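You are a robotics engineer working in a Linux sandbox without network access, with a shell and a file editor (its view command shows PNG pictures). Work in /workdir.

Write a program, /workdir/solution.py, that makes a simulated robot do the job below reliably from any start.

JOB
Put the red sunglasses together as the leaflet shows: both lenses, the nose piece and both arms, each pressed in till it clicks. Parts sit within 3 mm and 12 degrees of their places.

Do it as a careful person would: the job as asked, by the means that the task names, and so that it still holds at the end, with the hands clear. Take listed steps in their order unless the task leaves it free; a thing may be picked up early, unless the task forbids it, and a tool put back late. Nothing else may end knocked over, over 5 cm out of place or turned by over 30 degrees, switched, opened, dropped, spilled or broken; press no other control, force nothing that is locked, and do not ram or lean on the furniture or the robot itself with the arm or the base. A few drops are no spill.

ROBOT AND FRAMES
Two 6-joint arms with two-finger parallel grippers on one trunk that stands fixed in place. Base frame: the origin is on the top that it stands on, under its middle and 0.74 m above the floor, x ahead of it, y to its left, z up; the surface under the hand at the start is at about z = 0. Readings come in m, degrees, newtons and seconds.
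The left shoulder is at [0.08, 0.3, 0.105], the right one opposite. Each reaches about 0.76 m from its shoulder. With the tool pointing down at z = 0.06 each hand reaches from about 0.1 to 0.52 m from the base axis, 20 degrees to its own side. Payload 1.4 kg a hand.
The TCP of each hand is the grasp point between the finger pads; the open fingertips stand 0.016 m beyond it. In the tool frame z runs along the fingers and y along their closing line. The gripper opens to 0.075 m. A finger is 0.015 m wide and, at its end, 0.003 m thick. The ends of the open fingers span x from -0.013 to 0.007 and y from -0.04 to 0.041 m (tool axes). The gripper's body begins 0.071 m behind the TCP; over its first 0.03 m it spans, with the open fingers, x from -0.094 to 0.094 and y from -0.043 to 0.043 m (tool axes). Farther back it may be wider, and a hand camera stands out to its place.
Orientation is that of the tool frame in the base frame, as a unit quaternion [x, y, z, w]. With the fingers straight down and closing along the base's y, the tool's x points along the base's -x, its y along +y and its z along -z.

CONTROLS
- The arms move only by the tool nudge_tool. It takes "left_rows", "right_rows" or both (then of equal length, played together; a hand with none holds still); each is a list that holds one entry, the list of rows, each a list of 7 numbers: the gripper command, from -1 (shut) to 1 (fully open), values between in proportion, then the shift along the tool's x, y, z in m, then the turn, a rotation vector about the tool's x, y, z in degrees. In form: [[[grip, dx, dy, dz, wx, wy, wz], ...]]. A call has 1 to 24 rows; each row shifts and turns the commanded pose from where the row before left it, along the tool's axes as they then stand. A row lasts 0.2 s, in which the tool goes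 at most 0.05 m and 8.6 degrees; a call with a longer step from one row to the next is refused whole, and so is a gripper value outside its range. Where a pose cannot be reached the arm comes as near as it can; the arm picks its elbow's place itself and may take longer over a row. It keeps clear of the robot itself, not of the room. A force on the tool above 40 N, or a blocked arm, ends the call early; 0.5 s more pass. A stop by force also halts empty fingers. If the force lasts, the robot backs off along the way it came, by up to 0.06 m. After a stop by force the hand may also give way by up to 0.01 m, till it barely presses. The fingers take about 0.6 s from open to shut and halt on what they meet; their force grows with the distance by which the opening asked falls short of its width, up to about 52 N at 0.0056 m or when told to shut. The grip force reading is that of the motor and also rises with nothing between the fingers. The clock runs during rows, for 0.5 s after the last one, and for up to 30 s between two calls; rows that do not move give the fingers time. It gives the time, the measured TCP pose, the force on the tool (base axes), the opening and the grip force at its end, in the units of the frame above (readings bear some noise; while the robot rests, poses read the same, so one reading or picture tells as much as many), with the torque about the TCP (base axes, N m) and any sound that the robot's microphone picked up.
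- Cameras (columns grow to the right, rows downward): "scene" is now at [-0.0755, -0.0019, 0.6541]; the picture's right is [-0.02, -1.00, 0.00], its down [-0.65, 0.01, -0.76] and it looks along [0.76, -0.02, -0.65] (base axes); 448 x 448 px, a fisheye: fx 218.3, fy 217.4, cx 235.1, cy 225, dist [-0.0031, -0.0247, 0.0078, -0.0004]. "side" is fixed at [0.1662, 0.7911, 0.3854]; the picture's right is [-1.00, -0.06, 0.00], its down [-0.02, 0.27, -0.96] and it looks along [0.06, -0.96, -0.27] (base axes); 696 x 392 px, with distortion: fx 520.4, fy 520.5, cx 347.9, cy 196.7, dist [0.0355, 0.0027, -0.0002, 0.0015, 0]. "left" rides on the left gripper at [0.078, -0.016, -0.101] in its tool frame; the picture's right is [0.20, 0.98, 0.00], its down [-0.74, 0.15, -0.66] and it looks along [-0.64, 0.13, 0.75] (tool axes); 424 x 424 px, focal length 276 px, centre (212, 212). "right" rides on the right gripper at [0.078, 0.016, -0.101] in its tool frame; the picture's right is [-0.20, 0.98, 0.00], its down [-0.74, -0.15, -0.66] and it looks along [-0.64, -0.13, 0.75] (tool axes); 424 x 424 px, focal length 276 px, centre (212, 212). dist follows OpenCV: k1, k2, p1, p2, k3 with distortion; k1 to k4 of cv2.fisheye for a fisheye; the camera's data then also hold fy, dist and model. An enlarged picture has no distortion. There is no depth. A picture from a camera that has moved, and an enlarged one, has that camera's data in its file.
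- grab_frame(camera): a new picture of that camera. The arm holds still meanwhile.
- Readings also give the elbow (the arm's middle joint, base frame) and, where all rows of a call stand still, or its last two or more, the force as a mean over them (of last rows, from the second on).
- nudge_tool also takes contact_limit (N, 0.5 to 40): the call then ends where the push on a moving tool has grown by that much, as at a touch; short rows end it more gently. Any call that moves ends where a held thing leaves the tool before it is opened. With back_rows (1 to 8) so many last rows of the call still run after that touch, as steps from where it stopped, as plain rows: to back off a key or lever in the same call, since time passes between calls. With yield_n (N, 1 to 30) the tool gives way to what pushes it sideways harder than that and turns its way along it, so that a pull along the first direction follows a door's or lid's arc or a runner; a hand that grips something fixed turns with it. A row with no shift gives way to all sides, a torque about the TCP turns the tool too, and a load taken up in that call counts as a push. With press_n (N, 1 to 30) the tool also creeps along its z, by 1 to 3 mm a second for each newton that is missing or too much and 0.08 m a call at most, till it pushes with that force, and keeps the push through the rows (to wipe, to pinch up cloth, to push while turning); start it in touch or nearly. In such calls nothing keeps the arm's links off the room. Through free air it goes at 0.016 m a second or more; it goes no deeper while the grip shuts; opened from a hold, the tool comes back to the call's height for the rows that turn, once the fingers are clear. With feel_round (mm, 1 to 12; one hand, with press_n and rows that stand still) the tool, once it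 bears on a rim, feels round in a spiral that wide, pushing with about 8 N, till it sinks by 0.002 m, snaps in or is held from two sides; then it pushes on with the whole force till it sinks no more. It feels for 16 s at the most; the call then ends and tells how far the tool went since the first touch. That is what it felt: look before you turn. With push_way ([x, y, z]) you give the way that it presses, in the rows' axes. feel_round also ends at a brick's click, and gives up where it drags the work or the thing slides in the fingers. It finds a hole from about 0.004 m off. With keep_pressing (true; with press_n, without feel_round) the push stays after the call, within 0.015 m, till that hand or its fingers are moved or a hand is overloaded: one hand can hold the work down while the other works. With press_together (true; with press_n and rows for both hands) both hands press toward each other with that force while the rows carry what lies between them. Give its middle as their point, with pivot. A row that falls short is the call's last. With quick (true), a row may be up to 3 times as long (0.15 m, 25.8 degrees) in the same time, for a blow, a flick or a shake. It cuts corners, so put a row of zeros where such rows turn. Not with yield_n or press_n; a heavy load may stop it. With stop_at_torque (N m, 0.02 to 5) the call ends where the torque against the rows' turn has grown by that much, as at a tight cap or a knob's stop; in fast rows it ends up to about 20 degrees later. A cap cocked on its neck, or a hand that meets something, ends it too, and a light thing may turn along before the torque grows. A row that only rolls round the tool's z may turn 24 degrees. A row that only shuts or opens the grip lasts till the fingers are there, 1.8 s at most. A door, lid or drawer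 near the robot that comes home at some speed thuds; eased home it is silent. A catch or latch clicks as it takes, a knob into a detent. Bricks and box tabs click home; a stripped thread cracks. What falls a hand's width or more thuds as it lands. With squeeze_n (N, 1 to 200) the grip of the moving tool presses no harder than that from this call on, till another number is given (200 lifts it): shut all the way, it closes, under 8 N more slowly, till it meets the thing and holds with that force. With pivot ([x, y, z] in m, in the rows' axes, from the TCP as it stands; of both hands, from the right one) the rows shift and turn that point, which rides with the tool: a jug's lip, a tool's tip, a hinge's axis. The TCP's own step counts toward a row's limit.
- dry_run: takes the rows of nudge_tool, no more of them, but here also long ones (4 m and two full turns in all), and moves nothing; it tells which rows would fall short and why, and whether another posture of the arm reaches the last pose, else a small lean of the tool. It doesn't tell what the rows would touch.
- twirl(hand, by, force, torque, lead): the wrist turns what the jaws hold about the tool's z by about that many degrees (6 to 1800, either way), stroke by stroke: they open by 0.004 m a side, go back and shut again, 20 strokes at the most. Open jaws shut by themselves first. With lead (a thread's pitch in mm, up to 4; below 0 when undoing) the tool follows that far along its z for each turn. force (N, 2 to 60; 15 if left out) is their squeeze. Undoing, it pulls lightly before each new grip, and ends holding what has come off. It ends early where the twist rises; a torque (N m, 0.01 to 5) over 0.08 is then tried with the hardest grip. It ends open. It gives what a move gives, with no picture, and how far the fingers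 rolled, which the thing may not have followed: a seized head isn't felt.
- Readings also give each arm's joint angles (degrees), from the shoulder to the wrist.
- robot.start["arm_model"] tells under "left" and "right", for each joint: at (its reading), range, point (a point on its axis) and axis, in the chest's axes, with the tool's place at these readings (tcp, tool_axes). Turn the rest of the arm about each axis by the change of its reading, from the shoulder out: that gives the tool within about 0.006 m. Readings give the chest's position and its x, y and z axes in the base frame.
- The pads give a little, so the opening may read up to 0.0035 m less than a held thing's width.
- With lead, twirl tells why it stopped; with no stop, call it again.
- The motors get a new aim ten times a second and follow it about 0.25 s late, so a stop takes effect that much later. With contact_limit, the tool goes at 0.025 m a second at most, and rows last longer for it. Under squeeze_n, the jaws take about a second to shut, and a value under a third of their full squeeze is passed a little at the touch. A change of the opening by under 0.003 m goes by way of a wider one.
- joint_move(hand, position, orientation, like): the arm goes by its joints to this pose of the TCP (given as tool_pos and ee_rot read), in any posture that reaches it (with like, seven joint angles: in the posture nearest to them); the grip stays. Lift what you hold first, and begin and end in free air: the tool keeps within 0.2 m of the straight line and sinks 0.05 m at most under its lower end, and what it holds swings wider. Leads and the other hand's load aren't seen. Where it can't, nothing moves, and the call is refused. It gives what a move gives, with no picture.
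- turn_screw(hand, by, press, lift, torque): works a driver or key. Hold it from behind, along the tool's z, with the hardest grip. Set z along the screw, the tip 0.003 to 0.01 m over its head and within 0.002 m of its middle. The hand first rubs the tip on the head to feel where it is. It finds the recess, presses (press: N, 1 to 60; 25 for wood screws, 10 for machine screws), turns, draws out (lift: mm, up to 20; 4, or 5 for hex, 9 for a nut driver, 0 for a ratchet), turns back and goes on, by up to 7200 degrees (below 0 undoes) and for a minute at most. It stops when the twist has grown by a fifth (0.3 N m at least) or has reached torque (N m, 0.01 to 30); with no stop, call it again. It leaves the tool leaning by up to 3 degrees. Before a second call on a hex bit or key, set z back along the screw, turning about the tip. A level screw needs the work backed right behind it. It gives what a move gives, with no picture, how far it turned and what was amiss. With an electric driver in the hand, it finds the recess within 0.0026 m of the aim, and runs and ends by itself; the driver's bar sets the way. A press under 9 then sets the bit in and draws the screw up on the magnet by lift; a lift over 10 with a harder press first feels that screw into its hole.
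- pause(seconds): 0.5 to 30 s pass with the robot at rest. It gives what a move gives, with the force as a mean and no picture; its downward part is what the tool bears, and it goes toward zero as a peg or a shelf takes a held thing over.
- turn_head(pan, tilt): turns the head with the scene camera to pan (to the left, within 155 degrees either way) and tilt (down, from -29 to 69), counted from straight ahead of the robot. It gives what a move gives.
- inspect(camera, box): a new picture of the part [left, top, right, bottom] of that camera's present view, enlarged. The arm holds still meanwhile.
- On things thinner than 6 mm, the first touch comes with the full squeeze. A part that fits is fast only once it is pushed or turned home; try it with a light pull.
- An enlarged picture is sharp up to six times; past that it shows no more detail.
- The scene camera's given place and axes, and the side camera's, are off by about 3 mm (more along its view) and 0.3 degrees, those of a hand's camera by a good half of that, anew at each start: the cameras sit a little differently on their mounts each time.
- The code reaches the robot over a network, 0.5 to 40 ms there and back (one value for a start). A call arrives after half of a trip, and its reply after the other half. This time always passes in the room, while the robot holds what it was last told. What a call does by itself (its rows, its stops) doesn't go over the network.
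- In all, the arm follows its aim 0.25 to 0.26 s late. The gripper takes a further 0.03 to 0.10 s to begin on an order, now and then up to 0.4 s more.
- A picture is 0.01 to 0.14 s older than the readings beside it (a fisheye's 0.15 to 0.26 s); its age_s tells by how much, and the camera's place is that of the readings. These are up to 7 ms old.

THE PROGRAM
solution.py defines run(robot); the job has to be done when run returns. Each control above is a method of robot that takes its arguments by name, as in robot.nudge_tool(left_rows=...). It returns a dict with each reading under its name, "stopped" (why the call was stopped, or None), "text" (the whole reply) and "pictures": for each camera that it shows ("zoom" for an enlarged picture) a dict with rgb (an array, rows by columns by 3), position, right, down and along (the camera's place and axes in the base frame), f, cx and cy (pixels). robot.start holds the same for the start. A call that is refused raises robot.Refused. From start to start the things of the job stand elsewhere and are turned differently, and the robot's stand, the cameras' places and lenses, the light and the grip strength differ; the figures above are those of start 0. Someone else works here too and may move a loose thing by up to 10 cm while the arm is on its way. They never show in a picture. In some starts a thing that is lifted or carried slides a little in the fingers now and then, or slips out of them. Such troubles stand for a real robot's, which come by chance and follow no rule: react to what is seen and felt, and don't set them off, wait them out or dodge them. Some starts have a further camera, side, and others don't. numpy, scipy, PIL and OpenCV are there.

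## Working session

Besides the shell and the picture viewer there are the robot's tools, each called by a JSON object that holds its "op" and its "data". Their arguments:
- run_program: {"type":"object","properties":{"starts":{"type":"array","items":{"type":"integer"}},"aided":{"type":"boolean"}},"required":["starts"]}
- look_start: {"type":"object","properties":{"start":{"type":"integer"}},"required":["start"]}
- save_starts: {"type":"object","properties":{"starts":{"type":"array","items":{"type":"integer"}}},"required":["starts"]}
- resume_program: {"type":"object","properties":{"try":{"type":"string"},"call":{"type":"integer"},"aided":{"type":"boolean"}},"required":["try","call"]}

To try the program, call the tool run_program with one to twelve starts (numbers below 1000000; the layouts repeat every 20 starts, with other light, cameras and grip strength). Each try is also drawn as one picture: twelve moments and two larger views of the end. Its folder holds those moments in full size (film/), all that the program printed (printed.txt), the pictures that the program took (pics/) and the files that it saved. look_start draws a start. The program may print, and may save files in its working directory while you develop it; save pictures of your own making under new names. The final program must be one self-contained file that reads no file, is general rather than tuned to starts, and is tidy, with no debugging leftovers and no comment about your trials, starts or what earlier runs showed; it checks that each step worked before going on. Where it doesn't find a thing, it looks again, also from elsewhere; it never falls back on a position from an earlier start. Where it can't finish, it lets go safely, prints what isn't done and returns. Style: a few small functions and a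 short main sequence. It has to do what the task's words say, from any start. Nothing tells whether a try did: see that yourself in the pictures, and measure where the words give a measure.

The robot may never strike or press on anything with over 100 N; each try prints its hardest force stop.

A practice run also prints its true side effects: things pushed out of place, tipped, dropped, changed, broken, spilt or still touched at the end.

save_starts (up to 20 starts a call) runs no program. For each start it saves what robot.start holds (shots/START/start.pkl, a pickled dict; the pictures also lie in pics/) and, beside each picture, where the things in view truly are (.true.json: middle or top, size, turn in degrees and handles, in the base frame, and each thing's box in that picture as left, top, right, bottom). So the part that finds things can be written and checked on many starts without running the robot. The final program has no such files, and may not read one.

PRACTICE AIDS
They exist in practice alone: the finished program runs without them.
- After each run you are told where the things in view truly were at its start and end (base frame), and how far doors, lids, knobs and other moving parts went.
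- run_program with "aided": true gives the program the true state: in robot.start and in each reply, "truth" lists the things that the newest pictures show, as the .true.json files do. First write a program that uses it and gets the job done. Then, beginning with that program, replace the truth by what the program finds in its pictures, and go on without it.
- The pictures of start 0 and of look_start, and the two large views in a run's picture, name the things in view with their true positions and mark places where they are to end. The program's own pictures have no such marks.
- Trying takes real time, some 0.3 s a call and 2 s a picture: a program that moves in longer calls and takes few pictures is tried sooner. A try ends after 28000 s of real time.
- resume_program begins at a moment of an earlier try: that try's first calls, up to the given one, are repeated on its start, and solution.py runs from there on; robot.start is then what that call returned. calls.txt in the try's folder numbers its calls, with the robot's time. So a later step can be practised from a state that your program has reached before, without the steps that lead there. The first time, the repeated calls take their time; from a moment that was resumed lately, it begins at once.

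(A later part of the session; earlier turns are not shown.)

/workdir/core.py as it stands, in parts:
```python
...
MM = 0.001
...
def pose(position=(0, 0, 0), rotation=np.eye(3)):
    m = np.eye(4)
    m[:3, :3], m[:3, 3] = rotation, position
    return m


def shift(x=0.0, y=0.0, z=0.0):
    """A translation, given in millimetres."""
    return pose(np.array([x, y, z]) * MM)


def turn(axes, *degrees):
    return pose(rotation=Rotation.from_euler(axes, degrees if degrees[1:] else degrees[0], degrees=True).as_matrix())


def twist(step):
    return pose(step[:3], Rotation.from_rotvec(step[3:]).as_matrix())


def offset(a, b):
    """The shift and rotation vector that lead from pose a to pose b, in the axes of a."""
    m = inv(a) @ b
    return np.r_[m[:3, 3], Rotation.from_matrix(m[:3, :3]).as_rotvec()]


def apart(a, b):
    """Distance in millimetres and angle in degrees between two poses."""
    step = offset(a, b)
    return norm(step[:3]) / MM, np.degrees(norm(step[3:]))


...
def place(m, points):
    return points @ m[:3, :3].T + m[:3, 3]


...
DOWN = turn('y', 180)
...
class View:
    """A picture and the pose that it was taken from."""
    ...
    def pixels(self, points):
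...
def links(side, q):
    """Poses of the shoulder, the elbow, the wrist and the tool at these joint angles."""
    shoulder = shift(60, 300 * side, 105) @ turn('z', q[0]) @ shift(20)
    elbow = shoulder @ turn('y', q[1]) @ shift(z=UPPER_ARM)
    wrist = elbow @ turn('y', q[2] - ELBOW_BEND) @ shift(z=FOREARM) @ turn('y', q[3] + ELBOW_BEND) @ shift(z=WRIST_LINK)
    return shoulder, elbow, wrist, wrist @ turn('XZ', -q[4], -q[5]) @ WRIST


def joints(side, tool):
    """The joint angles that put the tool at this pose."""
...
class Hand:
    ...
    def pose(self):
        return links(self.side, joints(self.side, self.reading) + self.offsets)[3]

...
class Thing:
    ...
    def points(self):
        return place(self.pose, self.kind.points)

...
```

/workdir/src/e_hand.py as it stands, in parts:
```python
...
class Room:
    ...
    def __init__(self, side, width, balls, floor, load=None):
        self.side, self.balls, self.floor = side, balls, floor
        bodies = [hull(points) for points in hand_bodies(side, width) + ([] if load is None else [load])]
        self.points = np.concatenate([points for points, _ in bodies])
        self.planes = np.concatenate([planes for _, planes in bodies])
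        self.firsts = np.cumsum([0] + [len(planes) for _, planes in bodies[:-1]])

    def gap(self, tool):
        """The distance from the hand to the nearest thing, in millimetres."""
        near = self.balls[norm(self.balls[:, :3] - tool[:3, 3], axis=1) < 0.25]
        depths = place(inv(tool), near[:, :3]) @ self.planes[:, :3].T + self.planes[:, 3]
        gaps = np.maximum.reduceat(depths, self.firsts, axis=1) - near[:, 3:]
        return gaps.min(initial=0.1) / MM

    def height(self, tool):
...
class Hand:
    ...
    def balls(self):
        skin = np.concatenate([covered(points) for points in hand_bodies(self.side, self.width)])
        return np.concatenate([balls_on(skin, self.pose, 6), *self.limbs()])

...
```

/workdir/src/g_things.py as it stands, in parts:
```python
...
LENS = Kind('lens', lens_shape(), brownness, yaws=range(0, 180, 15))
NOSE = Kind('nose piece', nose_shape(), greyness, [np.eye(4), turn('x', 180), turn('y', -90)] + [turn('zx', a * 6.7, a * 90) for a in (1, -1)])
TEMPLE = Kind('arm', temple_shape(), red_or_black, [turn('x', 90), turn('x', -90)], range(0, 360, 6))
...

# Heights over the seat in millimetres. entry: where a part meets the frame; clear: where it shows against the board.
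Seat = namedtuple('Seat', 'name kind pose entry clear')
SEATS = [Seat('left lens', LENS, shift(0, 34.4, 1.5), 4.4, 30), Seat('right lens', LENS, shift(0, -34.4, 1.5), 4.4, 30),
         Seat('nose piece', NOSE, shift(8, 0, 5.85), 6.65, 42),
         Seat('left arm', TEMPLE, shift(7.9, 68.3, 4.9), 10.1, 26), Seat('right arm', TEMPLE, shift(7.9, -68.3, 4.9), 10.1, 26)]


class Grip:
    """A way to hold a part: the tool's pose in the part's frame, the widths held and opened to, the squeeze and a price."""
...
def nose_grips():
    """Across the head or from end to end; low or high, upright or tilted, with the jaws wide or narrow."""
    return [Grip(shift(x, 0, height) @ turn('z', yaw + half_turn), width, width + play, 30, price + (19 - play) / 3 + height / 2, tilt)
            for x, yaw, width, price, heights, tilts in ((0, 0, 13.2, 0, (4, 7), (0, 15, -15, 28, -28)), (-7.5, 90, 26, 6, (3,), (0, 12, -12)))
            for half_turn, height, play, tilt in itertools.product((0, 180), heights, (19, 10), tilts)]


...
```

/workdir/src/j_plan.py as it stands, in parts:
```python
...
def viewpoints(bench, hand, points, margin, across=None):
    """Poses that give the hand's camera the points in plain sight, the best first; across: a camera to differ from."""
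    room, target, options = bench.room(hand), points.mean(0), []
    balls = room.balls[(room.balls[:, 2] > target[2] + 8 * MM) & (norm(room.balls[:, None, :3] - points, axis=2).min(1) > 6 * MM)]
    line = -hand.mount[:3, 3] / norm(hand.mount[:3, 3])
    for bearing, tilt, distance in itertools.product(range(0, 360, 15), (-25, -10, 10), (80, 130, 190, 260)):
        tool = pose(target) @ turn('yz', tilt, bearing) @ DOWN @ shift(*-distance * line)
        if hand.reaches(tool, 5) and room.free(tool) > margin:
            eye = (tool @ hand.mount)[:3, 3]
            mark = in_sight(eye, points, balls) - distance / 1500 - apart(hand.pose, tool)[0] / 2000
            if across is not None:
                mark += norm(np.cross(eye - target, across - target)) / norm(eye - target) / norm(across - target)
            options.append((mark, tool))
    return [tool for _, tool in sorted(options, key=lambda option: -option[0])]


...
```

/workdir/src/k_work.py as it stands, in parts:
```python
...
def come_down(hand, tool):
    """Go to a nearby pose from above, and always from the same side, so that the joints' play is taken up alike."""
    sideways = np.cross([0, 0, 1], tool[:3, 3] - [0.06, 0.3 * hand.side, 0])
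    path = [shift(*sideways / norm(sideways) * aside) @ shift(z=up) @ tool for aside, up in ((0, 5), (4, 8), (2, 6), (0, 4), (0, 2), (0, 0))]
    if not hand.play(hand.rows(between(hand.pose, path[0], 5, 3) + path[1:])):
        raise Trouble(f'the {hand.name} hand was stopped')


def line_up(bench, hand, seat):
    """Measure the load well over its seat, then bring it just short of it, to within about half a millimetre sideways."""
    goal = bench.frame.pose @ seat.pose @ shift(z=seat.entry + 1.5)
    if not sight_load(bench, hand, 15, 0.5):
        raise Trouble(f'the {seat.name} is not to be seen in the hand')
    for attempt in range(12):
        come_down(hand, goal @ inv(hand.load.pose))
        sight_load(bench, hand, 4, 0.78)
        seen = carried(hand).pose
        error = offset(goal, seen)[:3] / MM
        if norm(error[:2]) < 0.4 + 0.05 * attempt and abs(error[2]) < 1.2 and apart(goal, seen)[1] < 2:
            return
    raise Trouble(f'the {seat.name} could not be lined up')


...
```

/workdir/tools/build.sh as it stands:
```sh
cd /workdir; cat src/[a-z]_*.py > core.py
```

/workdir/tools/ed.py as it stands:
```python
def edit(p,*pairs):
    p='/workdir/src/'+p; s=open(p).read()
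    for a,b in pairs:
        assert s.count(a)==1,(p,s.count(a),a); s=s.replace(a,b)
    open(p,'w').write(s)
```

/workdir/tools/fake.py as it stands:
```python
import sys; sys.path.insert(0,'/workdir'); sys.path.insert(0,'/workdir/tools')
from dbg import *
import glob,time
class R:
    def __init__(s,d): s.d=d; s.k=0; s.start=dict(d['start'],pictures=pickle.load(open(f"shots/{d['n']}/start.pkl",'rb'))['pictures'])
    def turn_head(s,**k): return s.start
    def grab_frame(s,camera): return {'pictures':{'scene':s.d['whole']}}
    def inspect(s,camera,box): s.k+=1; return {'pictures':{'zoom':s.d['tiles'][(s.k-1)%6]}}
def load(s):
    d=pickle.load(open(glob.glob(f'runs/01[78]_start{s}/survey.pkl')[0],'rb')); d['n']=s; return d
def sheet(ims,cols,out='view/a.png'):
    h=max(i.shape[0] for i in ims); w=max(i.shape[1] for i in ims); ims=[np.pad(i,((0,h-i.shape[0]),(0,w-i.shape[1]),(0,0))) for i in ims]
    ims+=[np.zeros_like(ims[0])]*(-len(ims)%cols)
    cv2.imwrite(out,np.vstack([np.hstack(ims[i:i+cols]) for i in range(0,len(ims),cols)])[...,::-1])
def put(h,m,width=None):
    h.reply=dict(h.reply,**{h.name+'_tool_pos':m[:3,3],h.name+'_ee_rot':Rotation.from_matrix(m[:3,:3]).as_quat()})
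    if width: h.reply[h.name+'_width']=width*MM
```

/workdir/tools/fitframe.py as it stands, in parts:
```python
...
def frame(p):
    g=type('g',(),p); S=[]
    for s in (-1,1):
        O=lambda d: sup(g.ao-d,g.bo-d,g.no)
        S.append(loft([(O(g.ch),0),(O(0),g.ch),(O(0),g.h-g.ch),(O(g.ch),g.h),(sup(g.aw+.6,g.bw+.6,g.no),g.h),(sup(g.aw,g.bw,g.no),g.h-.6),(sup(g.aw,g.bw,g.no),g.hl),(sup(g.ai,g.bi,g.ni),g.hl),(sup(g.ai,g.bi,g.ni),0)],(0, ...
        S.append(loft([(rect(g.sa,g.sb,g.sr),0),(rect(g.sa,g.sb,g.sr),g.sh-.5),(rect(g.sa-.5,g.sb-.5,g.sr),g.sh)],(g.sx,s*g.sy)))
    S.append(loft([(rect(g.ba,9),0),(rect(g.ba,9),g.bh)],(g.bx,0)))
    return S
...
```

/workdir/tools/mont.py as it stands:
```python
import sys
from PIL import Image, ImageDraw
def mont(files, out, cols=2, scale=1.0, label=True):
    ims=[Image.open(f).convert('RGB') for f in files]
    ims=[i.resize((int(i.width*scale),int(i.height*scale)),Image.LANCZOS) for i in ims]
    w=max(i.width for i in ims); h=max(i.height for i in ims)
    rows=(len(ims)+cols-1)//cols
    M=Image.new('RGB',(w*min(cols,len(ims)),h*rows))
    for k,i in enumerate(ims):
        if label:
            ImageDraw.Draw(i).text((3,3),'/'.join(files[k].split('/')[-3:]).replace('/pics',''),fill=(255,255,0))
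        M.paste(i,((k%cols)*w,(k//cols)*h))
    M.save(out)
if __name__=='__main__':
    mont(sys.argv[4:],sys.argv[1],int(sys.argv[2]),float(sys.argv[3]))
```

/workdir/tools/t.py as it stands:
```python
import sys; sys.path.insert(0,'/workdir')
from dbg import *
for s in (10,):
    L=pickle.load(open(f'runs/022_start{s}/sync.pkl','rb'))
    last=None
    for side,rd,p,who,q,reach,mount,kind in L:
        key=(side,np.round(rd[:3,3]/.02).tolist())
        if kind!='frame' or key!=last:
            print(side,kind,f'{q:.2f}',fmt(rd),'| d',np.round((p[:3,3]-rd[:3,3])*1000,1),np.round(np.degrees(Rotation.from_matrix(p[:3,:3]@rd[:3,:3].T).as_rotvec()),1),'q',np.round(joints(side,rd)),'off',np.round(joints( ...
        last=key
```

```bash
cd /workdir; python tools/t.py | grep -v lens | tail -9 | cut -c1-220; python tools/mont.py view/a.png 2 1 runs/022_start10/film/06_126s.png runs/022_start10/film/07_164s.png; python -c "
import cv2; print(cv2.imread('/workdir/view/a.png').shape)"
```

```text
1 frame 0.92 [233.9 210.3 141. ] [-178.6   25.2   91. ] | d [ 0.4 -8.   1.2] [ 0.  -2.3  0.7] q [-18. -21. 117.  76. -24. -70.] off [-3.1 -1.9  1.1 -2.9  1.4  3.9]
1 nose piece 0.58 [ 301.3 -142.2   42.4] [-174.8  -25.2   -1.8] | d [-2.  -7.   2.3] [-5.  -2.4  0.6] q [ -74.   49.   62.   66.   26. -107.] off [-0.8 -3.1  6.  -7.9  1.1  1.4]
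1 nose piece 0.97 [ 286.2 -150.1   43.2] [-175.8  -25.6   -0.7] | d [-3.1 -8.6 -5.2] [-5.1 -2.3  0.5] q [ -76.   50.   61.   67.   26. -104.] off [-0.9 -2.4  6.5 -9.   1.1  1.5]
1 nose piece 0.95 [ 286.6 -150.1   40.7] [-178.9  -26.6    1.3] | d [-2.8 -8.6 -5.2] [-5.2 -2.2  0.6] q [ -76.   47.   66.   62.   26. -104.] off [-0.9 -2.   5.9 -8.8  1.1  1.5]
1 nose piece 0.94 [ 286.9 -149.5   38.4] [-179.2  -27.2    1. ] | d [-3.  -8.7 -5.4] [-5.2 -2.2  0.6] q [ -76.   47.   67.   60.   27. -104.] off [-0.9 -1.8  5.7 -8.7  1.1  1.5]
1 nose piece 0.91 [ 286.4 -148.2   63.9] [-174.3  -25.8   -2.5] | d [-4.3 -7.8 -4.7] [-5.1 -2.3  0.5] q [ -76.   49.   57.   72.   26. -106.] off [-1.  -3.   7.5 -9.2  1.1  1.7]
1 nose piece 0.96 [ 288.9 -152.    48.6] [-178.1  -26.5    0.8] | d [-4.4 -8.8 -5.2] [-5.1 -2.2  0.6] q [ -76.   48.   62.   65.   26. -104.] off [-1.1 -2.3  6.4 -8.9  1.1  1.7]
1 nose piece 0.95 [ 288.4 -149.6   40.1] [-179.3  -27.     1.6] | d [-3.9 -9.  -5.5] [-5.2 -2.2  0.6] q [ -76.   47.   66.   61.   26. -104.] off [-1.  -1.8  5.7 -8.7  1.1  1.6]
1 nose piece 0.95 [ 287.7 -148.3   38. ] [-179.2  -27.3    1.4] | d [-2.9 -8.7 -5.6] [-5.2 -2.2  0.6] q [ -76.   47.   67.   60.   27. -104.] off [-0.9 -1.8  5.7 -8.8  1.1  1.5]
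(400, 1280, 3)
```

View /workdir/runs/022_start10/film/07_164s.png

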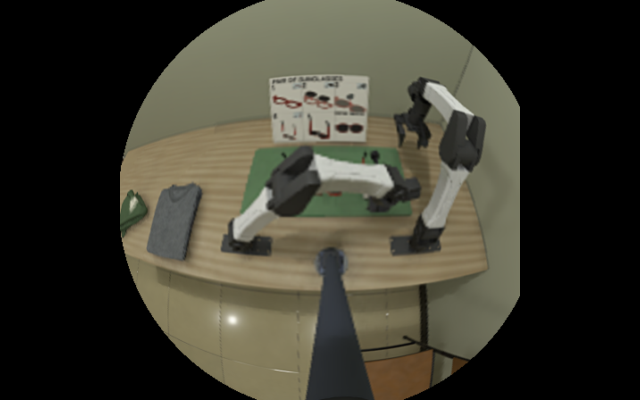

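```bash
cd /workdir; grep -h "plan.*\(8\. \]\)" runs/022_start{5,13,15}/log.txt | cut -c1-120; grep -h -A6 "plan.*\(8\. \]\)" runs/022_start{5,13,15}/log.txt | grep take
cp solution.py tools/wrapper.py
cat > solution.py <<'E'
import sys; sys.path.insert(0,'/workdir')
from dbg import *
def run(robot):
    def P(r): print(r['left_tool_pos'],r['left_ft_force'],r['left_width'])
    r=robot.start; P(r)
    for cam in ('side','scene'):
        v=View(robot.grab_frame(camera=cam)['pictures'][cam])
        if cam=='side':
            u=v.pixels(np.array([.295,-.155,.02])); 
        else: u=v.pixels(np.array([.295,-.155,.02]))
        h=30 if cam=='side' else 38
        robot.inspect(camera=cam,box=[int(u[0]-h),int(u[1]-h),int(u[0]+h),int(u[1]+h)])
    R=Rotation.from_quat(r['left_ee_rot']).as_matrix(); g=r['left_width']/.0375-1
    robot.grab_frame(camera='left')
    for k in range(3):
        r=robot.nudge_tool(left_rows=[[[g,0,0,0,0,0,0]]*8],press_n=2,push_way=(-R[2]).tolist()); P(r)
    robot.grab_frame(camera='left')
E
```

```text
[118 t125] plan left grip 0 at [400.6  51.3   8. ] [   0.    -0.  -147.3] stop False
[214 t210] plan left grip 0 at [292.3 222.1   8. ] [ 0.   0.  20.1] stop False
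[124 t128] plan left grip 0 at [334.2  -2.4   8. ] [ 0.  -0.  55.6] stop False
[145 t155] take w 13.2 held [ 0.07 -1.01 -2.17] [-0.1 -0.2  0. ]
[235 t236] take w 12.8 held [-0.14 -0.11  0.2 ] [-0.1  0.   0. ]
[148 t158] take w 13.0 held [ 0.43  0.13 -0.66] [ 0.3 -0.  -0.1]
```

{"op": "resume_program", "data": {"try": "022_start10", "call": 141}}

```text
start 10: the program ran to its end; ended at 167 s after 9 calls; force stops 0; side effects: shades board is still touched; picture: runs/023_start10/film.png
truly, at the start (base frame, m): dark lens middle [0.244, 0.17, 0.024], turned -90.0 degrees; sunglasses arm middle [0.347, 0.162, 0.08], turned -90.0 degrees; dark lens middle [0.244, -0.13, 0.024], turned -90.0 degrees; sunglasses arm middle [0.347, -0.118, 0.08], turned -90.0 degrees; nose piece middle [0.296, -0.153, 0.015], turned 92.0 degrees; green work board middle [0.334, 0.02, 0.019], turned -90.0 degrees; sunglasses frame middle [0.274, 0.02, 0.016], turned -90.0 degrees; leaflet middle [0.627, 0.05, 0.133], turned -91.0 degrees
truly, at the end (base frame, m): dark lens middle [0.274, 0.054, 0.012], turned -91.0 degrees; sunglasses arm middle [0.347, 0.162, 0.08], turned -90.0 degrees; dark lens middle [0.273, -0.015, 0.012], turned -92.0 degrees; sunglasses arm middle [0.347, -0.118, 0.08], turned -90.0 degrees; nose piece middle [0.296, -0.153, 0.015], turned 92.0 degrees; sunglasses frame middle [0.274, 0.02, 0.016], turned -91.0 degrees; green work board middle [0.334, 0.02, 0.019], turned -90.0 degrees; leaflet middle [0.627, 0.05, 0.133], turned -91.0 degrees
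[0.2858, -0.1484, 0.0375] [-0.2, 2.1, -1.4] 0.0321
[0.2873, -0.1481, 0.0307] [-2.0, 6.4, 2.3] 0.0321
[0.2873, -0.1479, 0.0306] [-0.9, -0.8, 4.3] 0.0321
[0.2874, -0.1479, 0.0307] [-1.3, 0.6, 4.6] 0.0321
```

```bash
cd /workdir; ls runs/023_start10/pics/*.png; python tools/mont.py view/a.png 4 0.8 $(ls runs/023_start10/pics/*zoom*.png runs/023_start10/pics/*left*.png | tail -4)
```

```text
runs/023_start10/pics/166_side.png
runs/023_start10/pics/167_zoom.png
runs/023_start10/pics/168_scene.png
runs/023_start10/pics/169_zoom.png
runs/023_start10/pics/170_left.png
runs/023_start10/pics/174_left.png
```

View /workdir/view/a.png

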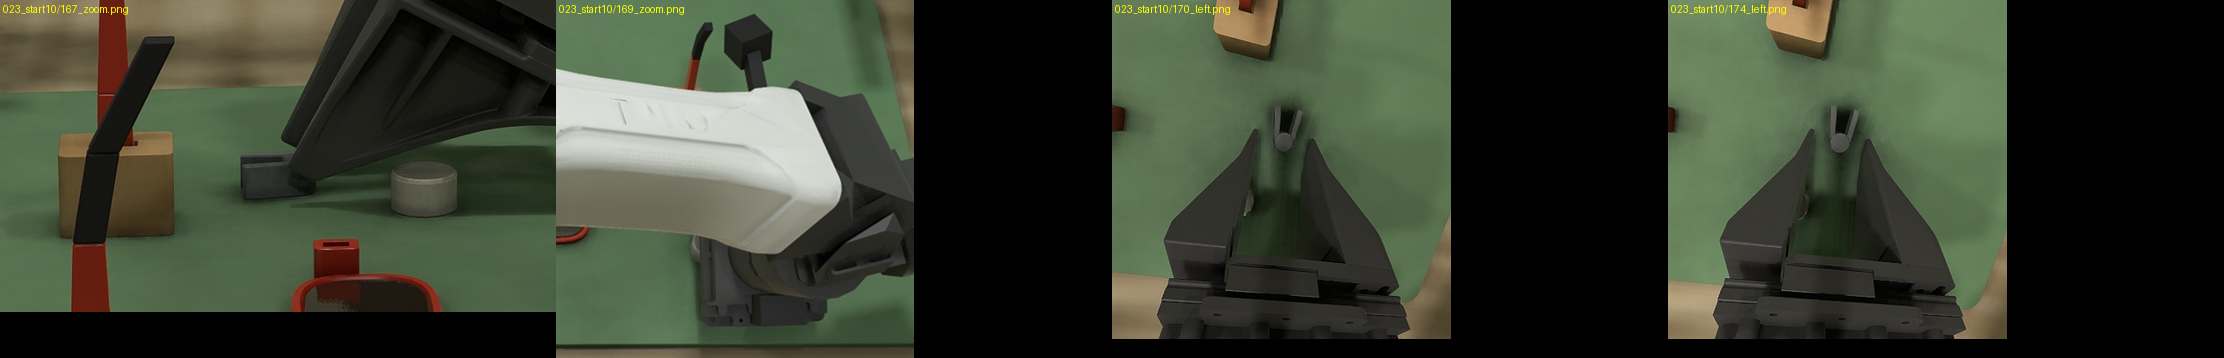

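```bash
cd /workdir; cp tools/wrapper.py solution.py; cat tools/plantest.py tools/viewtest.py; python - <<'E'
import sys; sys.path.insert(0,'/workdir')
from dbg import *
import timeit,scipy
print(scipy.__version__,np.__version__)
m=shift(300,100,50)@DOWN
for s in ("turn('z',30)","joints(1,m)","links(1,np.ones(6))","offset(m,m)","twist(np.ones(6))","shift(1,2,3)","inv(m)"):
    print(s,timeit.timeit(s,globals=globals(),number=300)/300*1e6)
E
```

```text
import sys; sys.path.insert(0,'/workdir/tools')
from fake import *
import core
for s in map(int,sys.argv[1:]):
    d=load(s); b=Bench(R(d)); b.survey(); t0=time.time(); out=f'{s}: '
    if b.missing(NOSE):
        T=[t for t in d['truth'] if t['name']=='nose piece'][0]; b.loose.append(Thing(NOSE,pose([*T['centre'][:2],.008])@turn('z',T['yaw']+90)@shift(7.6))); out+=f'(hint {[np.round(h.middle*1000) for h in b.hints]}) '
    out+=f'{len(b.loose)} '
    for h in b.hands: out+=f'v{len(viewpoints(b,h,thinned(b.frame.points,12),30))} '
    for seat in SEATS:
        try: p=plan(b,seat)
        except Trouble as e: out+=f'| {e} '; continue
        g=b.room(p.hand,p.grip.opening,[p.thing]).gap(p.thing.pose@p.grip.pose)
        out+=f"| {p.hand.name[0]} g{GRIPS[seat.kind].index(p.grip)} p{p.grip.price:.0f} gap{g:.0f} "+('' if p.stop is None else f'STOP {np.round(p.stop[:2,3]*1000)} {heading(p.stop):.0f} ')
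        b.loose.remove(p.thing); b.seated.append(Thing(seat.kind,b.frame.pose@seat.pose))
    print(out,round(time.time()-t0,1),flush=True)
import sys; sys.path.insert(0,'/workdir/tools')
from fake import *
for s in map(int,sys.argv[1:]):
    d=load(s); b=Bench(R(d)); b.survey(); homes=[h.pose for h in b.hands]; print(s,np.round(b.frame.middle[:2]*1000),end=' ')
    if b.missing(NOSE):
        T=[t for t in d['truth'] if t['name']=='nose piece'][0]; b.loose.append(Thing(NOSE,pose([*T['centre'][:2],.008])@turn('z',T['yaw']+90)@shift(7.6)))
    for seat in SEATS:
        for h,m in zip(b.hands,homes): put(h,m,75); h.load=None
        p=plan(b,seat); goal=b.frame.pose@seat.pose; t0=time.time()
        def route(h,g,m=14):
            try: r=len(plan_route(h,g,b.room(h),m))
            except Trouble: r='X'
            return r
        for k in range(3):
            put(p.hand,homes[p.hand.side<0],p.grip.opening); hov=shift(z=25)@p.thing.pose@p.grip.pose
            r1=route(p.hand,hov); put(p.hand,shift(z=LIFT[seat.kind])@p.thing.pose@p.grip.pose,p.grip.width)
            b.loose.remove(p.thing); p.hand.load=Thing(seat.kind,inv(p.grip.pose))
            if p.stop is None: break
            print('stop',r1,route(p.hand,shift(z=16)@p.stop@p.grip.pose),end=' '); b.loose.append(Thing(seat.kind,p.stop)); put(p.hand,homes[p.hand.side<0],75); p.hand.load=None; p=plan(b,seat)
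        h=p.hand; o=b.other(h); tool=shift(z=seat.clear)@goal@p.grip.pose; r2=route(h,tool); put(h,tool)
        V=viewpoints(b,o,thinned(lower_part(Thing(seat.kind,shift(z=seat.entry)@goal)),12),18,h.camera[:3,3]); r3='-'; e=''
        if V:
            r3=route(o,V[0],18); put(o,V[0]); e=o.camera[:3,3]-goal[:3,3]; e=f'az{np.degrees(np.arctan2(e[1],e[0])):.0f} el{np.degrees(np.arcsin(e[2]/norm(e))):.0f} d{norm(e)*1000:.0f}'
        h.load=None; b.seated.append(Thing(seat.kind,goal)); put(h,shift(z=22)@goal@p.grip.pose,p.grip.opening)
        print(f'| {h.name[0]} {r1}{r2}{r3}{route(o,homes[o.side<0])}{route(h,homes[h.side<0])} v{len(V)} {e} {time.time()-t0:.0f}s',end=' ',flush=True)
    print()
1.16.1 2.3.5
turn('z',30) 10.347173332168797
joints(1,m) 82.00178999686614
links(1,np.ones(6)) 81.09639333270025
offset(m,m) 45.42863332972047
twist(np.ones(6)) 7.908839997980976
shift(1,2,3) 3.7378699986826787
inv(m) 4.227800000080606
```

```bash
cd /workdir
python - <<'E'
import sys; sys.path.insert(0,'/workdir/tools')
from ed import edit
edit('e_hand.py',
("""        self.firsts = np.cumsum([0] + [len(planes) for _, planes in bodies[:-1]])
""","""        self.firsts = np.cumsum([0] + [len(planes) for _, planes in bodies[:-1]])
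        self.low, self.high = self.points.min(0), self.points.max(0)
"""),
('''        """The distance from the hand to the nearest thing, in millimetres."""
        near = self.balls[norm(self.balls[:, :3] - tool[:3, 3], axis=1) < 0.25]
        depths = place(inv(tool), near[:, :3]) @ self.planes[:, :3].T + self.planes[:, 3]
        gaps = np.maximum.reduceat(depths, self.firsts, axis=1) - near[:, 3:]
        return gaps.min(initial=0.1) / MM
''','''        """The distance from the hand to the nearest thing, in millimetres, up to 35."""
        centres, radii = place(inv(tool), self.balls[:, :3]), self.balls[:, 3:]
        near = (np.maximum(self.low - centres, centres - self.high) < radii + 35 * MM).all(1)
        depths = self.planes[:, :3] @ centres[near].T + self.planes[:, 3:]
        return (np.maximum.reduceat(depths, self.firsts) - radii[near].T).min(initial=35 * MM) / MM
'''))
E
sh tools/build.sh; python -m cProfile -s tottime tools/plantest.py 16 | head -22 | cut -c1-150
```

```text
16: 5 v34 v37 | l g1 p0 gap11 | r g0 p0 gap11 | l g13 p13 gap7 STOP [322. -37.] 60 | l g0 p0 gap35 | r g0 p0 gap35  6.5
         4995625 function calls (4979985 primitive calls) in 10.318 seconds

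   Ordered by: internal time

   ncalls  tottime  percall  cumtime  percall filename:lineno(function)
     4358    1.079    0.000    1.079    0.000 {method 'reduceat' of 'numpy.ufunc' objects}
   115235    1.066    0.000    1.066    0.000 {method 'reduce' of 'numpy.ufunc' objects}
     4358    0.695    0.000    2.233    0.001 core.py:439(gap)
    20189    0.403    0.000    0.408    0.000 core.py:227(pixels)
     6348    0.360    0.000    1.000    0.000 core.py:371(joints)
       45    0.323    0.007    1.043    0.023 core.py:336(slide)
    30891    0.312    0.000    0.425    0.000 _index_tricks_impl.py:344(__getitem__)
    38377    0.310    0.000    0.310    0.000 core.py:66(place)
    30751    0.289    0.000    0.493    0.000 core.py:38(turn)
       71    0.285    0.004    0.589    0.008 core.py:968(in_sight)
     2820    0.260    0.000    0.695    0.000 core.py:384(hull)
   154796    0.198    0.000    0.198    0.000 {fillConvexPoly}
     1392    0.178    0.000    0.702    0.001 core.py:248(draw)
     8408    0.157    0.000    0.305    0.000 numeric.py:2373(isclose)
    97593    0.155    0.000    0.213    0.000 _twodim_base_impl.py:176(eye)
        1    0.117    0.117    0.664    0.664 core.py:712(overview)
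```

```bash
cd /workdir; python - <<'E'
import sys; sys.path.insert(0,'/workdir/tools')
from ed import edit
edit('g_things.py',
('''    """Across the head or from end to end; low or high, upright or tilted, with the jaws wide or narrow."""
    return [Grip(shift(x, 0, height) @ turn('z', yaw + half_turn), width, width + play, 30, price + (19 - play) / 3 + height / 2, tilt)
            for x, yaw, width, price, heights, tilts in ((0, 0, 13.2, 0, (4, 7), (0, 15, -15, 28, -28)), (-7.5, 90, 26, 6, (3,), (0, 12, -12)))
            for half_turn, height, play, tilt in itertools.product((0, 180), heights, (19, 10), tilts)]
''','''    """Across the head: square or askew, upright or tilted, with the jaws wide or narrow."""
    return [Grip(shift(z=4 - abs(tilt) / 20) @ turn('z', half_turn + skew), 13.2 + abs(skew) / 7, opening, 30, abs(skew) / 2 + (34 - opening) / 3, tilt)
            for half_turn, skew, tilt in itertools.product((0, 180), (0, 15, -15, 30, -30), (0, 15, -15, 28, -28))
            for opening in (34, 24)[:1 + (abs(skew) < 20)]]
'''))
edit('j_plan.py',
('''    line = -hand.mount[:3, 3] / norm(hand.mount[:3, 3])
    for bearing, tilt, distance in itertools.product(range(0, 360, 15), (-25, -10, 10), (80, 130, 190, 260)):
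        tool = pose(target) @ turn('yz', tilt, bearing) @ DOWN @ shift(*-distance * line)
''','''    line = -hand.mount[:3, 3] / norm(hand.mount[:3, 3])
    for bearing, tilt, distance, drop in itertools.product(range(0, 360, 15), (-35, -25, -10, 10), (80, 130, 190, 260), (0, 40)):
        tool = pose(target) @ turn('yz', tilt, bearing) @ DOWN @ shift(*-distance * line) @ shift(z=drop)
'''))
edit('k_work.py',
('''    goal = bench.frame.pose @ seat.pose @ shift(z=seat.entry + 1.5)
''','''    goal = aim = bench.frame.pose @ seat.pose @ shift(z=seat.entry + 1.5)
'''),
('''        come_down(hand, goal @ inv(hand.load.pose))
''','''        come_down(hand, aim @ inv(hand.load.pose))
'''),
('''        if norm(error[:2]) < 0.4 + 0.05 * attempt and abs(error[2]) < 1.2 and apart(goal, seen)[1] < 2:
            return
''','''        if norm(error[:2]) < seat.play * (0.45 + 0.05 * attempt) and abs(error[2]) < 1.4 and apart(goal, seen)[1] < 2:
            return
        aim = goal @ pose(error * MM * (0.4 if norm(error) < 2.5 else 0))
'''))
edit('g_things.py',
('''# Heights over the seat in millimetres. entry: where a part meets the frame; clear: where it shows against the board.
Seat = namedtuple('Seat', 'name kind pose entry clear')
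SEATS = [Seat('left lens', LENS, shift(0, 34.4, 1.5), 4.4, 30), Seat('right lens', LENS, shift(0, -34.4, 1.5), 4.4, 30),
         Seat('nose piece', NOSE, shift(8, 0, 5.85), 6.65, 42),
         Seat('left arm', TEMPLE, shift(7.9, 68.3, 4.9), 10.1, 26), Seat('right arm', TEMPLE, shift(7.9, -68.3, 4.9), 10.1, 26)]
''','''# In millimetres. entry: the height over the seat at which a part meets the frame; clear: the height at which it shows
# against the board; play: how far off it may be and still find its way in.
Seat = namedtuple('Seat', 'name kind pose entry clear play')
SEATS = [Seat('left lens', LENS, shift(0, 34.4, 1.5), 4.4, 30, 1.7),
         Seat('right lens', LENS, shift(0, -34.4, 1.5), 4.4, 30, 1.7),
         Seat('nose piece', NOSE, shift(8, 0, 5.85), 6.65, 42, 1.3),
         Seat('left arm', TEMPLE, shift(7.9, 68.3, 4.9), 10.1, 26, 1.0),
         Seat('right arm', TEMPLE, shift(7.9, -68.3, 4.9), 10.1, 26, 1.0)]
'''))
E
sh tools/build.sh; (python tools/viewtest.py 0 10 17 > /tmp/a.txt 2>&1 &); python tools/viewtest.py 16 3 9; sleep 20; cat /tmp/a.txt
```

```text
16 [221. -24.] | l 21232 v15 az-98 el19 d321 3s | r 21232 v16 az98 el19 d318 5s stop 1 3 | r 21112 v31 az70 el16 d355 4s | l 22322 v24 az-98 el24 d271 4s | r 22112 v24 az53 el19 d297 3s 
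3 [280.  67.] | l 31222 v25 az-98 el19 d323 3s | r 21332 v22 az98 el19 d321 4s | l 21112 v48 az-70 el16 d358 4s | l 22322 v29 az-98 el24 d270 4s | r 22112 v19 az83 el22 d329 2s 
9 [223.  21.] | l 31222 v14 az-98 el19 d324 3s | r 31332 v14 az98 el19 d321 2s | l 22112 v34 az-84 el16 d363 1s | l 22322 v23 az-97 el24 d270 2s | r 22112 v24 az53 el19 d296 1s 
0 [226. -78.] | l 21342 v11 az-98 el18 d324 3s | r 23222 v16 az99 el19 d322 5s | r 21112 v25 az69 el16 d357 2s | l 22222 v19 az-98 el24 d272 3s | r 22112 v25 az83 el18 d365 2s 
10 [277.  16.] | l 21112 v24 az-84 el28 d395 2s | r 21232 v21 az98 el19 d320 4s | r 22112 v29 az85 el16 d360 3s | l 22222 v31 az-98 el24 d272 3s | r 22112 v26 az83 el23 d331 2s 
17 [277. -82.] | l 21332 v17 az-98 el18 d325 3s | r 31232 v25 az99 el19 d317 4s | r 21112 v30 az70 el16 d356 2s | l 22332 v25 az-84 el28 d303 3s | r 22112 v26 az83 el24 d331 1s 
```

{"op": "run_program", "data": {"starts": [20,21,23,29,30,31,36,37,38,34]}}

```text
start 20: the program ran to its end; ended at 344 s after 324 calls; force stops 0; side effects: none; picture: runs/024_start20/film.png
truly, at the start (base frame, m): dark lens middle [0.194, 0.07, 0.024], turned -90.0 degrees; sunglasses arm middle [0.297, 0.062, 0.08], turned -90.0 degrees; dark lens middle [0.194, -0.23, 0.024], turned -90.0 degrees; sunglasses arm middle [0.297, -0.218, 0.08], turned -90.0 degrees; nose piece middle [0.322, -0.156, 0.015], turned -29.0 degrees; green work board middle [0.284, -0.08, 0.019], turned -90.0 degrees; sunglasses frame middle [0.224, -0.08, 0.016], turned -90.0 degrees; leaflet middle [0.58, -0.054, 0.133], turned -90.0 degrees; folded grey t-shirt middle [0.1, 0.598, 0.029], turned -89.0 degrees; folded grey t-shirt middle [0.107, 0.601, 0.009], turned -91.0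 degrees
truly, at the end (base frame, m): dark lens middle [0.224, -0.045, 0.012], turned -90.0 degrees; sunglasses arm middle [0.225, -0.011, 0.081], turned -90.0 degrees; dark lens middle [0.224, -0.114, 0.012], turned -90.0 degrees; sunglasses arm middle [0.224, -0.148, 0.081], turned -90.0 degrees; nose piece middle [0.225, -0.081, 0.021], turned -84.0 degrees; green work board middle [0.284, -0.08, 0.019], turned -90.0 degrees; sunglasses frame middle [0.224, -0.08, 0.016], turned -90.0 degrees; leaflet middle [0.58, -0.054, 0.133], turned -90.0 degrees; folded grey t-shirt middle [0.1, 0.598, 0.029], turned -89.0 degrees
Trying again: the nose piece was not caught (width 12.9 mm).
Trying again: the nose piece is not where it was.
All five parts have clicked in.
calls 324 t 344.0 cpu 31

start 21: the program ran to its end; ended at 328 s after 283 calls; force stops 0; side effects: none; picture: runs/024_start21/film.png
truly, at the start (base frame, m): dark lens middle [0.244, 0.12, 0.024], turned -90.0 degrees; sunglasses arm middle [0.347, 0.112, 0.08], turned -90.0 degrees; dark lens middle [0.244, -0.18, 0.024], turned -90.0 degrees; sunglasses arm middle [0.347, -0.168, 0.08], turned -90.0 degrees; nose piece middle [0.334, 0.031, 0.015], turned 95.0 degrees; green work board middle [0.334, -0.03, 0.019], turned -90.0 degrees; leaflet middle [0.618, -0.068, 0.133], turned -90.0 degrees; sunglasses frame middle [0.274, -0.03, 0.016], turned -90.0 degrees; folded grey t-shirt middle [0.15, 0.648, 0.029], turned -89.0 degrees
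truly, at the end (base frame, m): dark lens middle [0.274, 0.004, 0.012], turned -90.0 degrees; sunglasses arm middle [0.275, 0.038, 0.081], turned -90.0 degrees; dark lens middle [0.274, -0.065, 0.012], turned -90.0 degrees; sunglasses arm middle [0.275, -0.099, 0.081], turned -91.0 degrees; nose piece middle [0.275, -0.031, 0.021], turned -91.0 degrees; green work board middle [0.334, -0.03, 0.019], turned -90.0 degrees; sunglasses frame middle [0.274, -0.031, 0.016], turned -90.0 degrees; leaflet middle [0.618, -0.068, 0.133], turned -90.0 degrees; folded grey t-shirt middle [0.15, 0.648, 0.029], turned -89.0 degrees
Trying again: the frame is not where it was.
All five parts have clicked in.
calls 283 t 328.2 cpu 30

start 23: the program ran to its end; ended at 311 s after 274 calls; force stops 0; side effects: none; picture: runs/024_start23/film.png
truly, at the start (base frame, m): dark lens middle [0.244, 0.22, 0.024], turned -90.0 degrees; sunglasses arm middle [0.347, 0.212, 0.08], turned -90.0 degrees; dark lens middle [0.244, -0.08, 0.024], turned -90.0 degrees; sunglasses arm middle [0.347, -0.068, 0.08], turned -90.0 degrees; nose piece middle [0.064, 0.056, 0.007], turned -128.0 degrees; green work board middle [0.334, 0.07, 0.019], turned -90.0 degrees; sunglasses frame middle [0.274, 0.07, 0.016], turned -90.0 degrees; leaflet middle [0.635, 0.065, 0.133], turned -89.0 degrees
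truly, at the end (base frame, m): dark lens middle [0.273, 0.104, 0.012], turned -91.0 degrees; sunglasses arm middle [0.274, 0.138, 0.081], turned -90.0 degrees; dark lens middle [0.273, 0.035, 0.012], turned -90.0 degrees; sunglasses arm middle [0.274, 0.0, 0.081], turned -84.0 degrees; nose piece middle [0.274, 0.07, 0.021], turned -91.0 degrees; green work board middle [0.334, 0.07, 0.019], turned -90.0 degrees; sunglasses frame middle [0.273, 0.07, 0.016], turned -90.0 degrees; leaflet middle [0.635, 0.065, 0.133], turned -89.0 degrees
Trying again: the nose piece is not where it was.
All five parts have clicked in.
calls 274 t 311.3 cpu 27

start 29: the program ran to its end; ended at 410 s after 551 calls; force stops 0; side effects: shades lens1 is still touched; picture: runs/024_start29/film.png
truly, at the start (base frame, m): dark lens middle [0.194, 0.17, 0.024], turned -90.0 degrees; sunglasses arm middle [0.297, 0.162, 0.08], turned -90.0 degrees; dark lens middle [0.194, -0.13, 0.024], turned -90.0 degrees; sunglasses arm middle [0.297, -0.118, 0.08], turned -90.0 degrees; nose piece middle [0.346, 0.186, 0.015], turned -154.0 degrees; leaflet middle [0.58, -0.068, 0.133], turned -89.0 degrees; green work board middle [0.284, 0.02, 0.019], turned -90.0 degrees; sunglasses frame middle [0.224, 0.02, 0.016], turned -90.0 degrees
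truly, at the end (base frame, m): dark lens middle [0.224, 0.055, 0.012], turned -90.0 degrees; sunglasses arm middle [0.297, 0.162, 0.08], turned -90.0 degrees; dark lens middle [0.397, -0.3, 0.12], turned -179.0 degrees; sunglasses arm middle [0.297, -0.118, 0.08], turned -90.0 degrees; nose piece middle [0.346, 0.186, 0.015], turned -154.0 degrees; leaflet middle [0.58, -0.068, 0.133], turned -89.0 degrees; green work board middle [0.284, 0.02, 0.019], turned -90.0 degrees; sunglasses frame middle [0.224, 0.02, 0.016], turned -90.0 degrees
Trying again: the right lens could not be lined up.
Trying again: the right lens could not be lined up.
Trying again: the right lens could not be lined up.
Trying again: the right lens could not be lined up.
Trying again: the right lens could not be lined up.
Not fitted: right lens, nose piece, left arm, right arm
calls 551 t 409.7 cpu 75

start 30: the program ran to its end; ended at 416 s after 376 calls; force stops 0; side effects: none; picture: runs/024_start30/film.png
truly, at the start (base frame, m): dark lens middle [0.244, 0.17, 0.024], turned -90.0 degrees; sunglasses arm middle [0.347, 0.162, 0.08], turned -90.0 degrees; dark lens middle [0.244, -0.13, 0.024], turned -90.0 degrees; sunglasses arm middle [0.347, -0.118, 0.08], turned -90.0 degrees; nose piece middle [0.296, -0.153, 0.015], turned 92.0 degrees; green work board middle [0.334, 0.02, 0.019], turned -90.0 degrees; sunglasses frame middle [0.274, 0.02, 0.016], turned -90.0 degrees; leaflet middle [0.627, 0.05, 0.133], turned -91.0 degrees
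truly, at the end (base frame, m): dark lens middle [0.273, 0.054, 0.012], turned -90.0 degrees; sunglasses arm middle [0.274, 0.088, 0.081], turned -89.0 degrees; dark lens middle [0.274, -0.015, 0.012], turned -89.0 degrees; sunglasses arm middle [0.275, -0.05, 0.081], turned -82.0 degrees; nose piece middle [0.275, 0.021, 0.021], turned -101.0 degrees; green work board middle [0.334, 0.02, 0.019], turned -90.0 degrees; sunglasses frame middle [0.274, 0.019, 0.016], turned -90.0 degrees; leaflet middle [0.627, 0.05, 0.133], turned -91.0 degrees
Trying again: the nose piece was not caught (width 13.2 mm).
Trying again: the nose piece was not caught (width 11.4 mm).
All five parts have clicked in.
calls 376 t 416.1 cpu 40

start 31: the program ran to its end; ended at 920 s after 575 calls; force stops 0; side effects: none; picture: runs/024_start31/film.png
truly, at the start (base frame, m): dark lens middle [0.244, 0.12, 0.024], turned -90.0 degrees; sunglasses arm middle [0.347, 0.112, 0.08], turned -90.0 degrees; dark lens middle [0.244, -0.18, 0.024], turned -90.0 degrees; sunglasses arm middle [0.347, -0.168, 0.08], turned -90.0 degrees; nose piece middle [0.156, -0.057, 0.01], turned 167.0 degrees; green work board middle [0.334, -0.03, 0.019], turned -90.0 degrees; sunglasses frame middle [0.274, -0.03, 0.016], turned -90.0 degrees; leaflet middle [0.617, 0.028, 0.133], turned -90.0 degrees; folded grey t-shirt middle [0.15, 0.648, 0.029], turned -89.0 degrees
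truly, at the end (base frame, m): dark lens middle [0.273, 0.005, 0.012], turned -90.0 degrees; sunglasses arm middle [0.347, 0.112, 0.08], turned -90.0 degrees; dark lens middle [0.274, -0.064, 0.012], turned -91.0 degrees; sunglasses arm middle [0.347, -0.168, 0.08], turned -90.0 degrees; nose piece middle [0.156, -0.057, 0.01], turned 167.0 degrees; green work board middle [0.334, -0.03, 0.019], turned -90.0 degrees; sunglasses frame middle [0.274, -0.03, 0.016], turned -89.0 degrees; leaflet middle [0.617, 0.028, 0.133], turned -90.0 degrees; folded grey t-shirt middle [0.15, 0.648, 0.029], turned -89.0 degrees
Trying again: no nose piece is to be seen.
Trying again: no nose piece is to be seen.
Trying again: no nose piece is to be seen.
Trying again: the nose piece is not where it was.
Trying again: the nose piece is not where it was.
Not fitted: nose piece, left arm, right arm
calls 575 t 919.7 cpu 177

start 36: the program ran to its end; ended at 355 s after 303 calls; force stops 0; side effects: none; picture: runs/024_start36/film.png
truly, at the start (base frame, m): dark lens middle [0.194, 0.12, 0.024], turned -90.0 degrees; sunglasses arm middle [0.297, 0.112, 0.08], turned -90.0 degrees; dark lens middle [0.194, -0.18, 0.024], turned -90.0 degrees; sunglasses arm middle [0.297, -0.168, 0.08], turned -90.0 degrees; nose piece middle [0.294, 0.145, 0.015], turned 5.0 degrees; leaflet middle [0.565, 0.075, 0.133], turned -89.0 degrees; green work board middle [0.284, -0.03, 0.019], turned -90.0 degrees; sunglasses frame middle [0.224, -0.03, 0.016], turned -90.0 degrees
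truly, at the end (base frame, m): dark lens middle [0.224, 0.005, 0.012], turned -88.0 degrees; sunglasses arm middle [0.297, 0.112, 0.08], turned -90.0 degrees; dark lens middle [0.224, 0.005, 0.016], turned -89.0 degrees; sunglasses arm middle [0.297, -0.168, 0.08], turned -90.0 degrees; nose piece middle [0.294, 0.145, 0.015], turned 5.0 degrees; leaflet middle [0.565, 0.075, 0.133], turned -89.0 degrees; green work board middle [0.284, -0.03, 0.019], turned -90.0 degrees; sunglasses frame middle [0.224, -0.03, 0.016], turned -90.0 degrees
Trying again: no way to take the right lens.
Trying again: no way to take the right lens.
Trying again: no way to take the right lens.
Trying again: no way to take the right lens.
Trying again: no way to take the right lens.
Not fitted: right lens, nose piece, left arm, right arm
calls 303 t 354.4 cpu 55

start 37: the program ran to its end; ended at 341 s after 316 calls; force stops 0; side effects: none; picture: runs/024_start37/film.png
truly, at the start (base frame, m): dark lens middle [0.244, 0.07, 0.024], turned -90.0 degrees; sunglasses arm middle [0.347, 0.062, 0.08], turned -90.0 degrees; dark lens middle [0.244, -0.23, 0.024], turned -90.0 degrees; sunglasses arm middle [0.347, -0.218, 0.08], turned -90.0 degrees; nose piece middle [0.084, -0.041, 0.007], turned -3.0 degrees; green work board middle [0.334, -0.08, 0.019], turned -90.0 degrees; sunglasses frame middle [0.274, -0.08, 0.016], turned -90.0 degrees; leaflet middle [0.625, -0.084, 0.133], turned -92.0 degrees; folded grey t-shirt middle [0.15, 0.598, 0.029], turned -89.0 degrees; folded grey t-shirt middle [0.157, 0.601, 0.009], turned -91.0 degrees
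truly, at the end (base frame, m): dark lens middle [0.274, -0.046, 0.012], turned -90.0 degrees; sunglasses arm middle [0.274, -0.011, 0.081], turned -97.0 degrees; dark lens middle [0.274, -0.115, 0.012], turned 90.0 degrees; sunglasses arm middle [0.274, -0.149, 0.081], turned -90.0 degrees; nose piece middle [0.274, -0.08, 0.021], turned -90.0 degrees; green work board middle [0.334, -0.08, 0.019], turned -90.0 degrees; sunglasses frame middle [0.274, -0.08, 0.016], turned -90.0 degrees; leaflet middle [0.625, -0.084, 0.133], turned -92.0 degrees; folded grey t-shirt middle [0.15, 0.598, 0.029], turned -89.0 degrees; folded grey t-shirt middle [0.157, 0.601, 0.009], turned -91.0 degrees
All five parts have clicked in.
calls 316 t 340.7 cpu 27

start 38: the program ran to its end; ended at 758 s after 550 calls; force stops 0; side effects: none; picture: runs/024_start38/film.png
truly, at the start (base frame, m): dark lens middle [0.244, 0.12, 0.024], turned -90.0 degrees; sunglasses arm middle [0.347, 0.112, 0.08], turned -90.0 degrees; dark lens middle [0.244, -0.18, 0.024], turned -90.0 degrees; sunglasses arm middle [0.347, -0.168, 0.08], turned -90.0 degrees; nose piece middle [0.091, 0.078, 0.007], turned 115.0 degrees; green work board middle [0.334, -0.03, 0.019], turned -90.0 degrees; sunglasses frame middle [0.274, -0.03, 0.016], turned -90.0 degrees; leaflet middle [0.633, -0.044, 0.133], turned -92.0 degrees; folded grey t-shirt middle [0.15, 0.648, 0.029], turned -89.0 degrees
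truly, at the end (base frame, m): dark lens middle [0.274, 0.004, 0.012], turned -89.0 degrees; sunglasses arm middle [0.347, 0.112, 0.08], turned -90.0 degrees; dark lens middle [0.274, 0.006, 0.016], turned -91.0 degrees; sunglasses arm middle [0.347, -0.168, 0.08], turned -90.0 degrees; nose piece middle [0.091, 0.078, 0.007], turned 115.0 degrees; green work board middle [0.334, -0.03, 0.019], turned -90.0 degrees; sunglasses frame middle [0.274, -0.03, 0.016], turned -90.0 degrees; leaflet middle [0.633, -0.044, 0.133], turned -92.0 degrees; folded grey t-shirt middle [0.15, 0.648, 0.029], turned -89.0 degrees
Trying again: no lens is to be seen.
Trying again: no lens is to be seen.
Trying again: no lens is to be seen.
Trying again: no lens is to be seen.
Trying again: no lens is to be seen.
Not fitted: right lens, nose piece, left arm, right arm
calls 550 t 757.4 cpu 111

start 34: the program ran to its end; ended at 327 s after 290 calls; force stops 0; side effects: none; picture: runs/024_start34/film.png
truly, at the start (base frame, m): dark lens middle [0.244, 0.12, 0.024], turned -90.0 degrees; sunglasses arm middle [0.347, 0.112, 0.08], turned -90.0 degrees; dark lens middle [0.244, -0.18, 0.024], turned -90.0 degrees; sunglasses arm middle [0.347, -0.168, 0.08], turned -90.0 degrees; nose piece middle [0.188, 0.181, 0.015], turned 145.0 degrees; green work board middle [0.334, -0.03, 0.019], turned -90.0 degrees; sunglasses frame middle [0.274, -0.03, 0.016], turned -90.0 degrees; leaflet middle [0.622, -0.048, 0.133], turned -92.0 degrees; folded grey t-shirt middle [0.15, 0.648, 0.029], turned -89.0 degrees
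truly, at the end (base frame, m): dark lens middle [0.273, 0.005, 0.012], turned -90.0 degrees; sunglasses arm middle [0.274, 0.039, 0.081], turned -89.0 degrees; dark lens middle [0.274, -0.064, 0.012], turned 90.0 degrees; sunglasses arm middle [0.274, -0.098, 0.081], turned -90.0 degrees; nose piece middle [0.274, -0.03, 0.021], turned -89.0 degrees; green work board middle [0.334, -0.03, 0.019], turned -90.0 degrees; sunglasses frame middle [0.274, -0.03, 0.016], turned -90.0 degrees; leaflet middle [0.622, -0.048, 0.133], turned -92.0 degrees; folded grey t-shirt middle [0.15, 0.648, 0.029], turned -89.0 degrees
All five parts have clicked in.
calls 290 t 326.9 cpu 24
```

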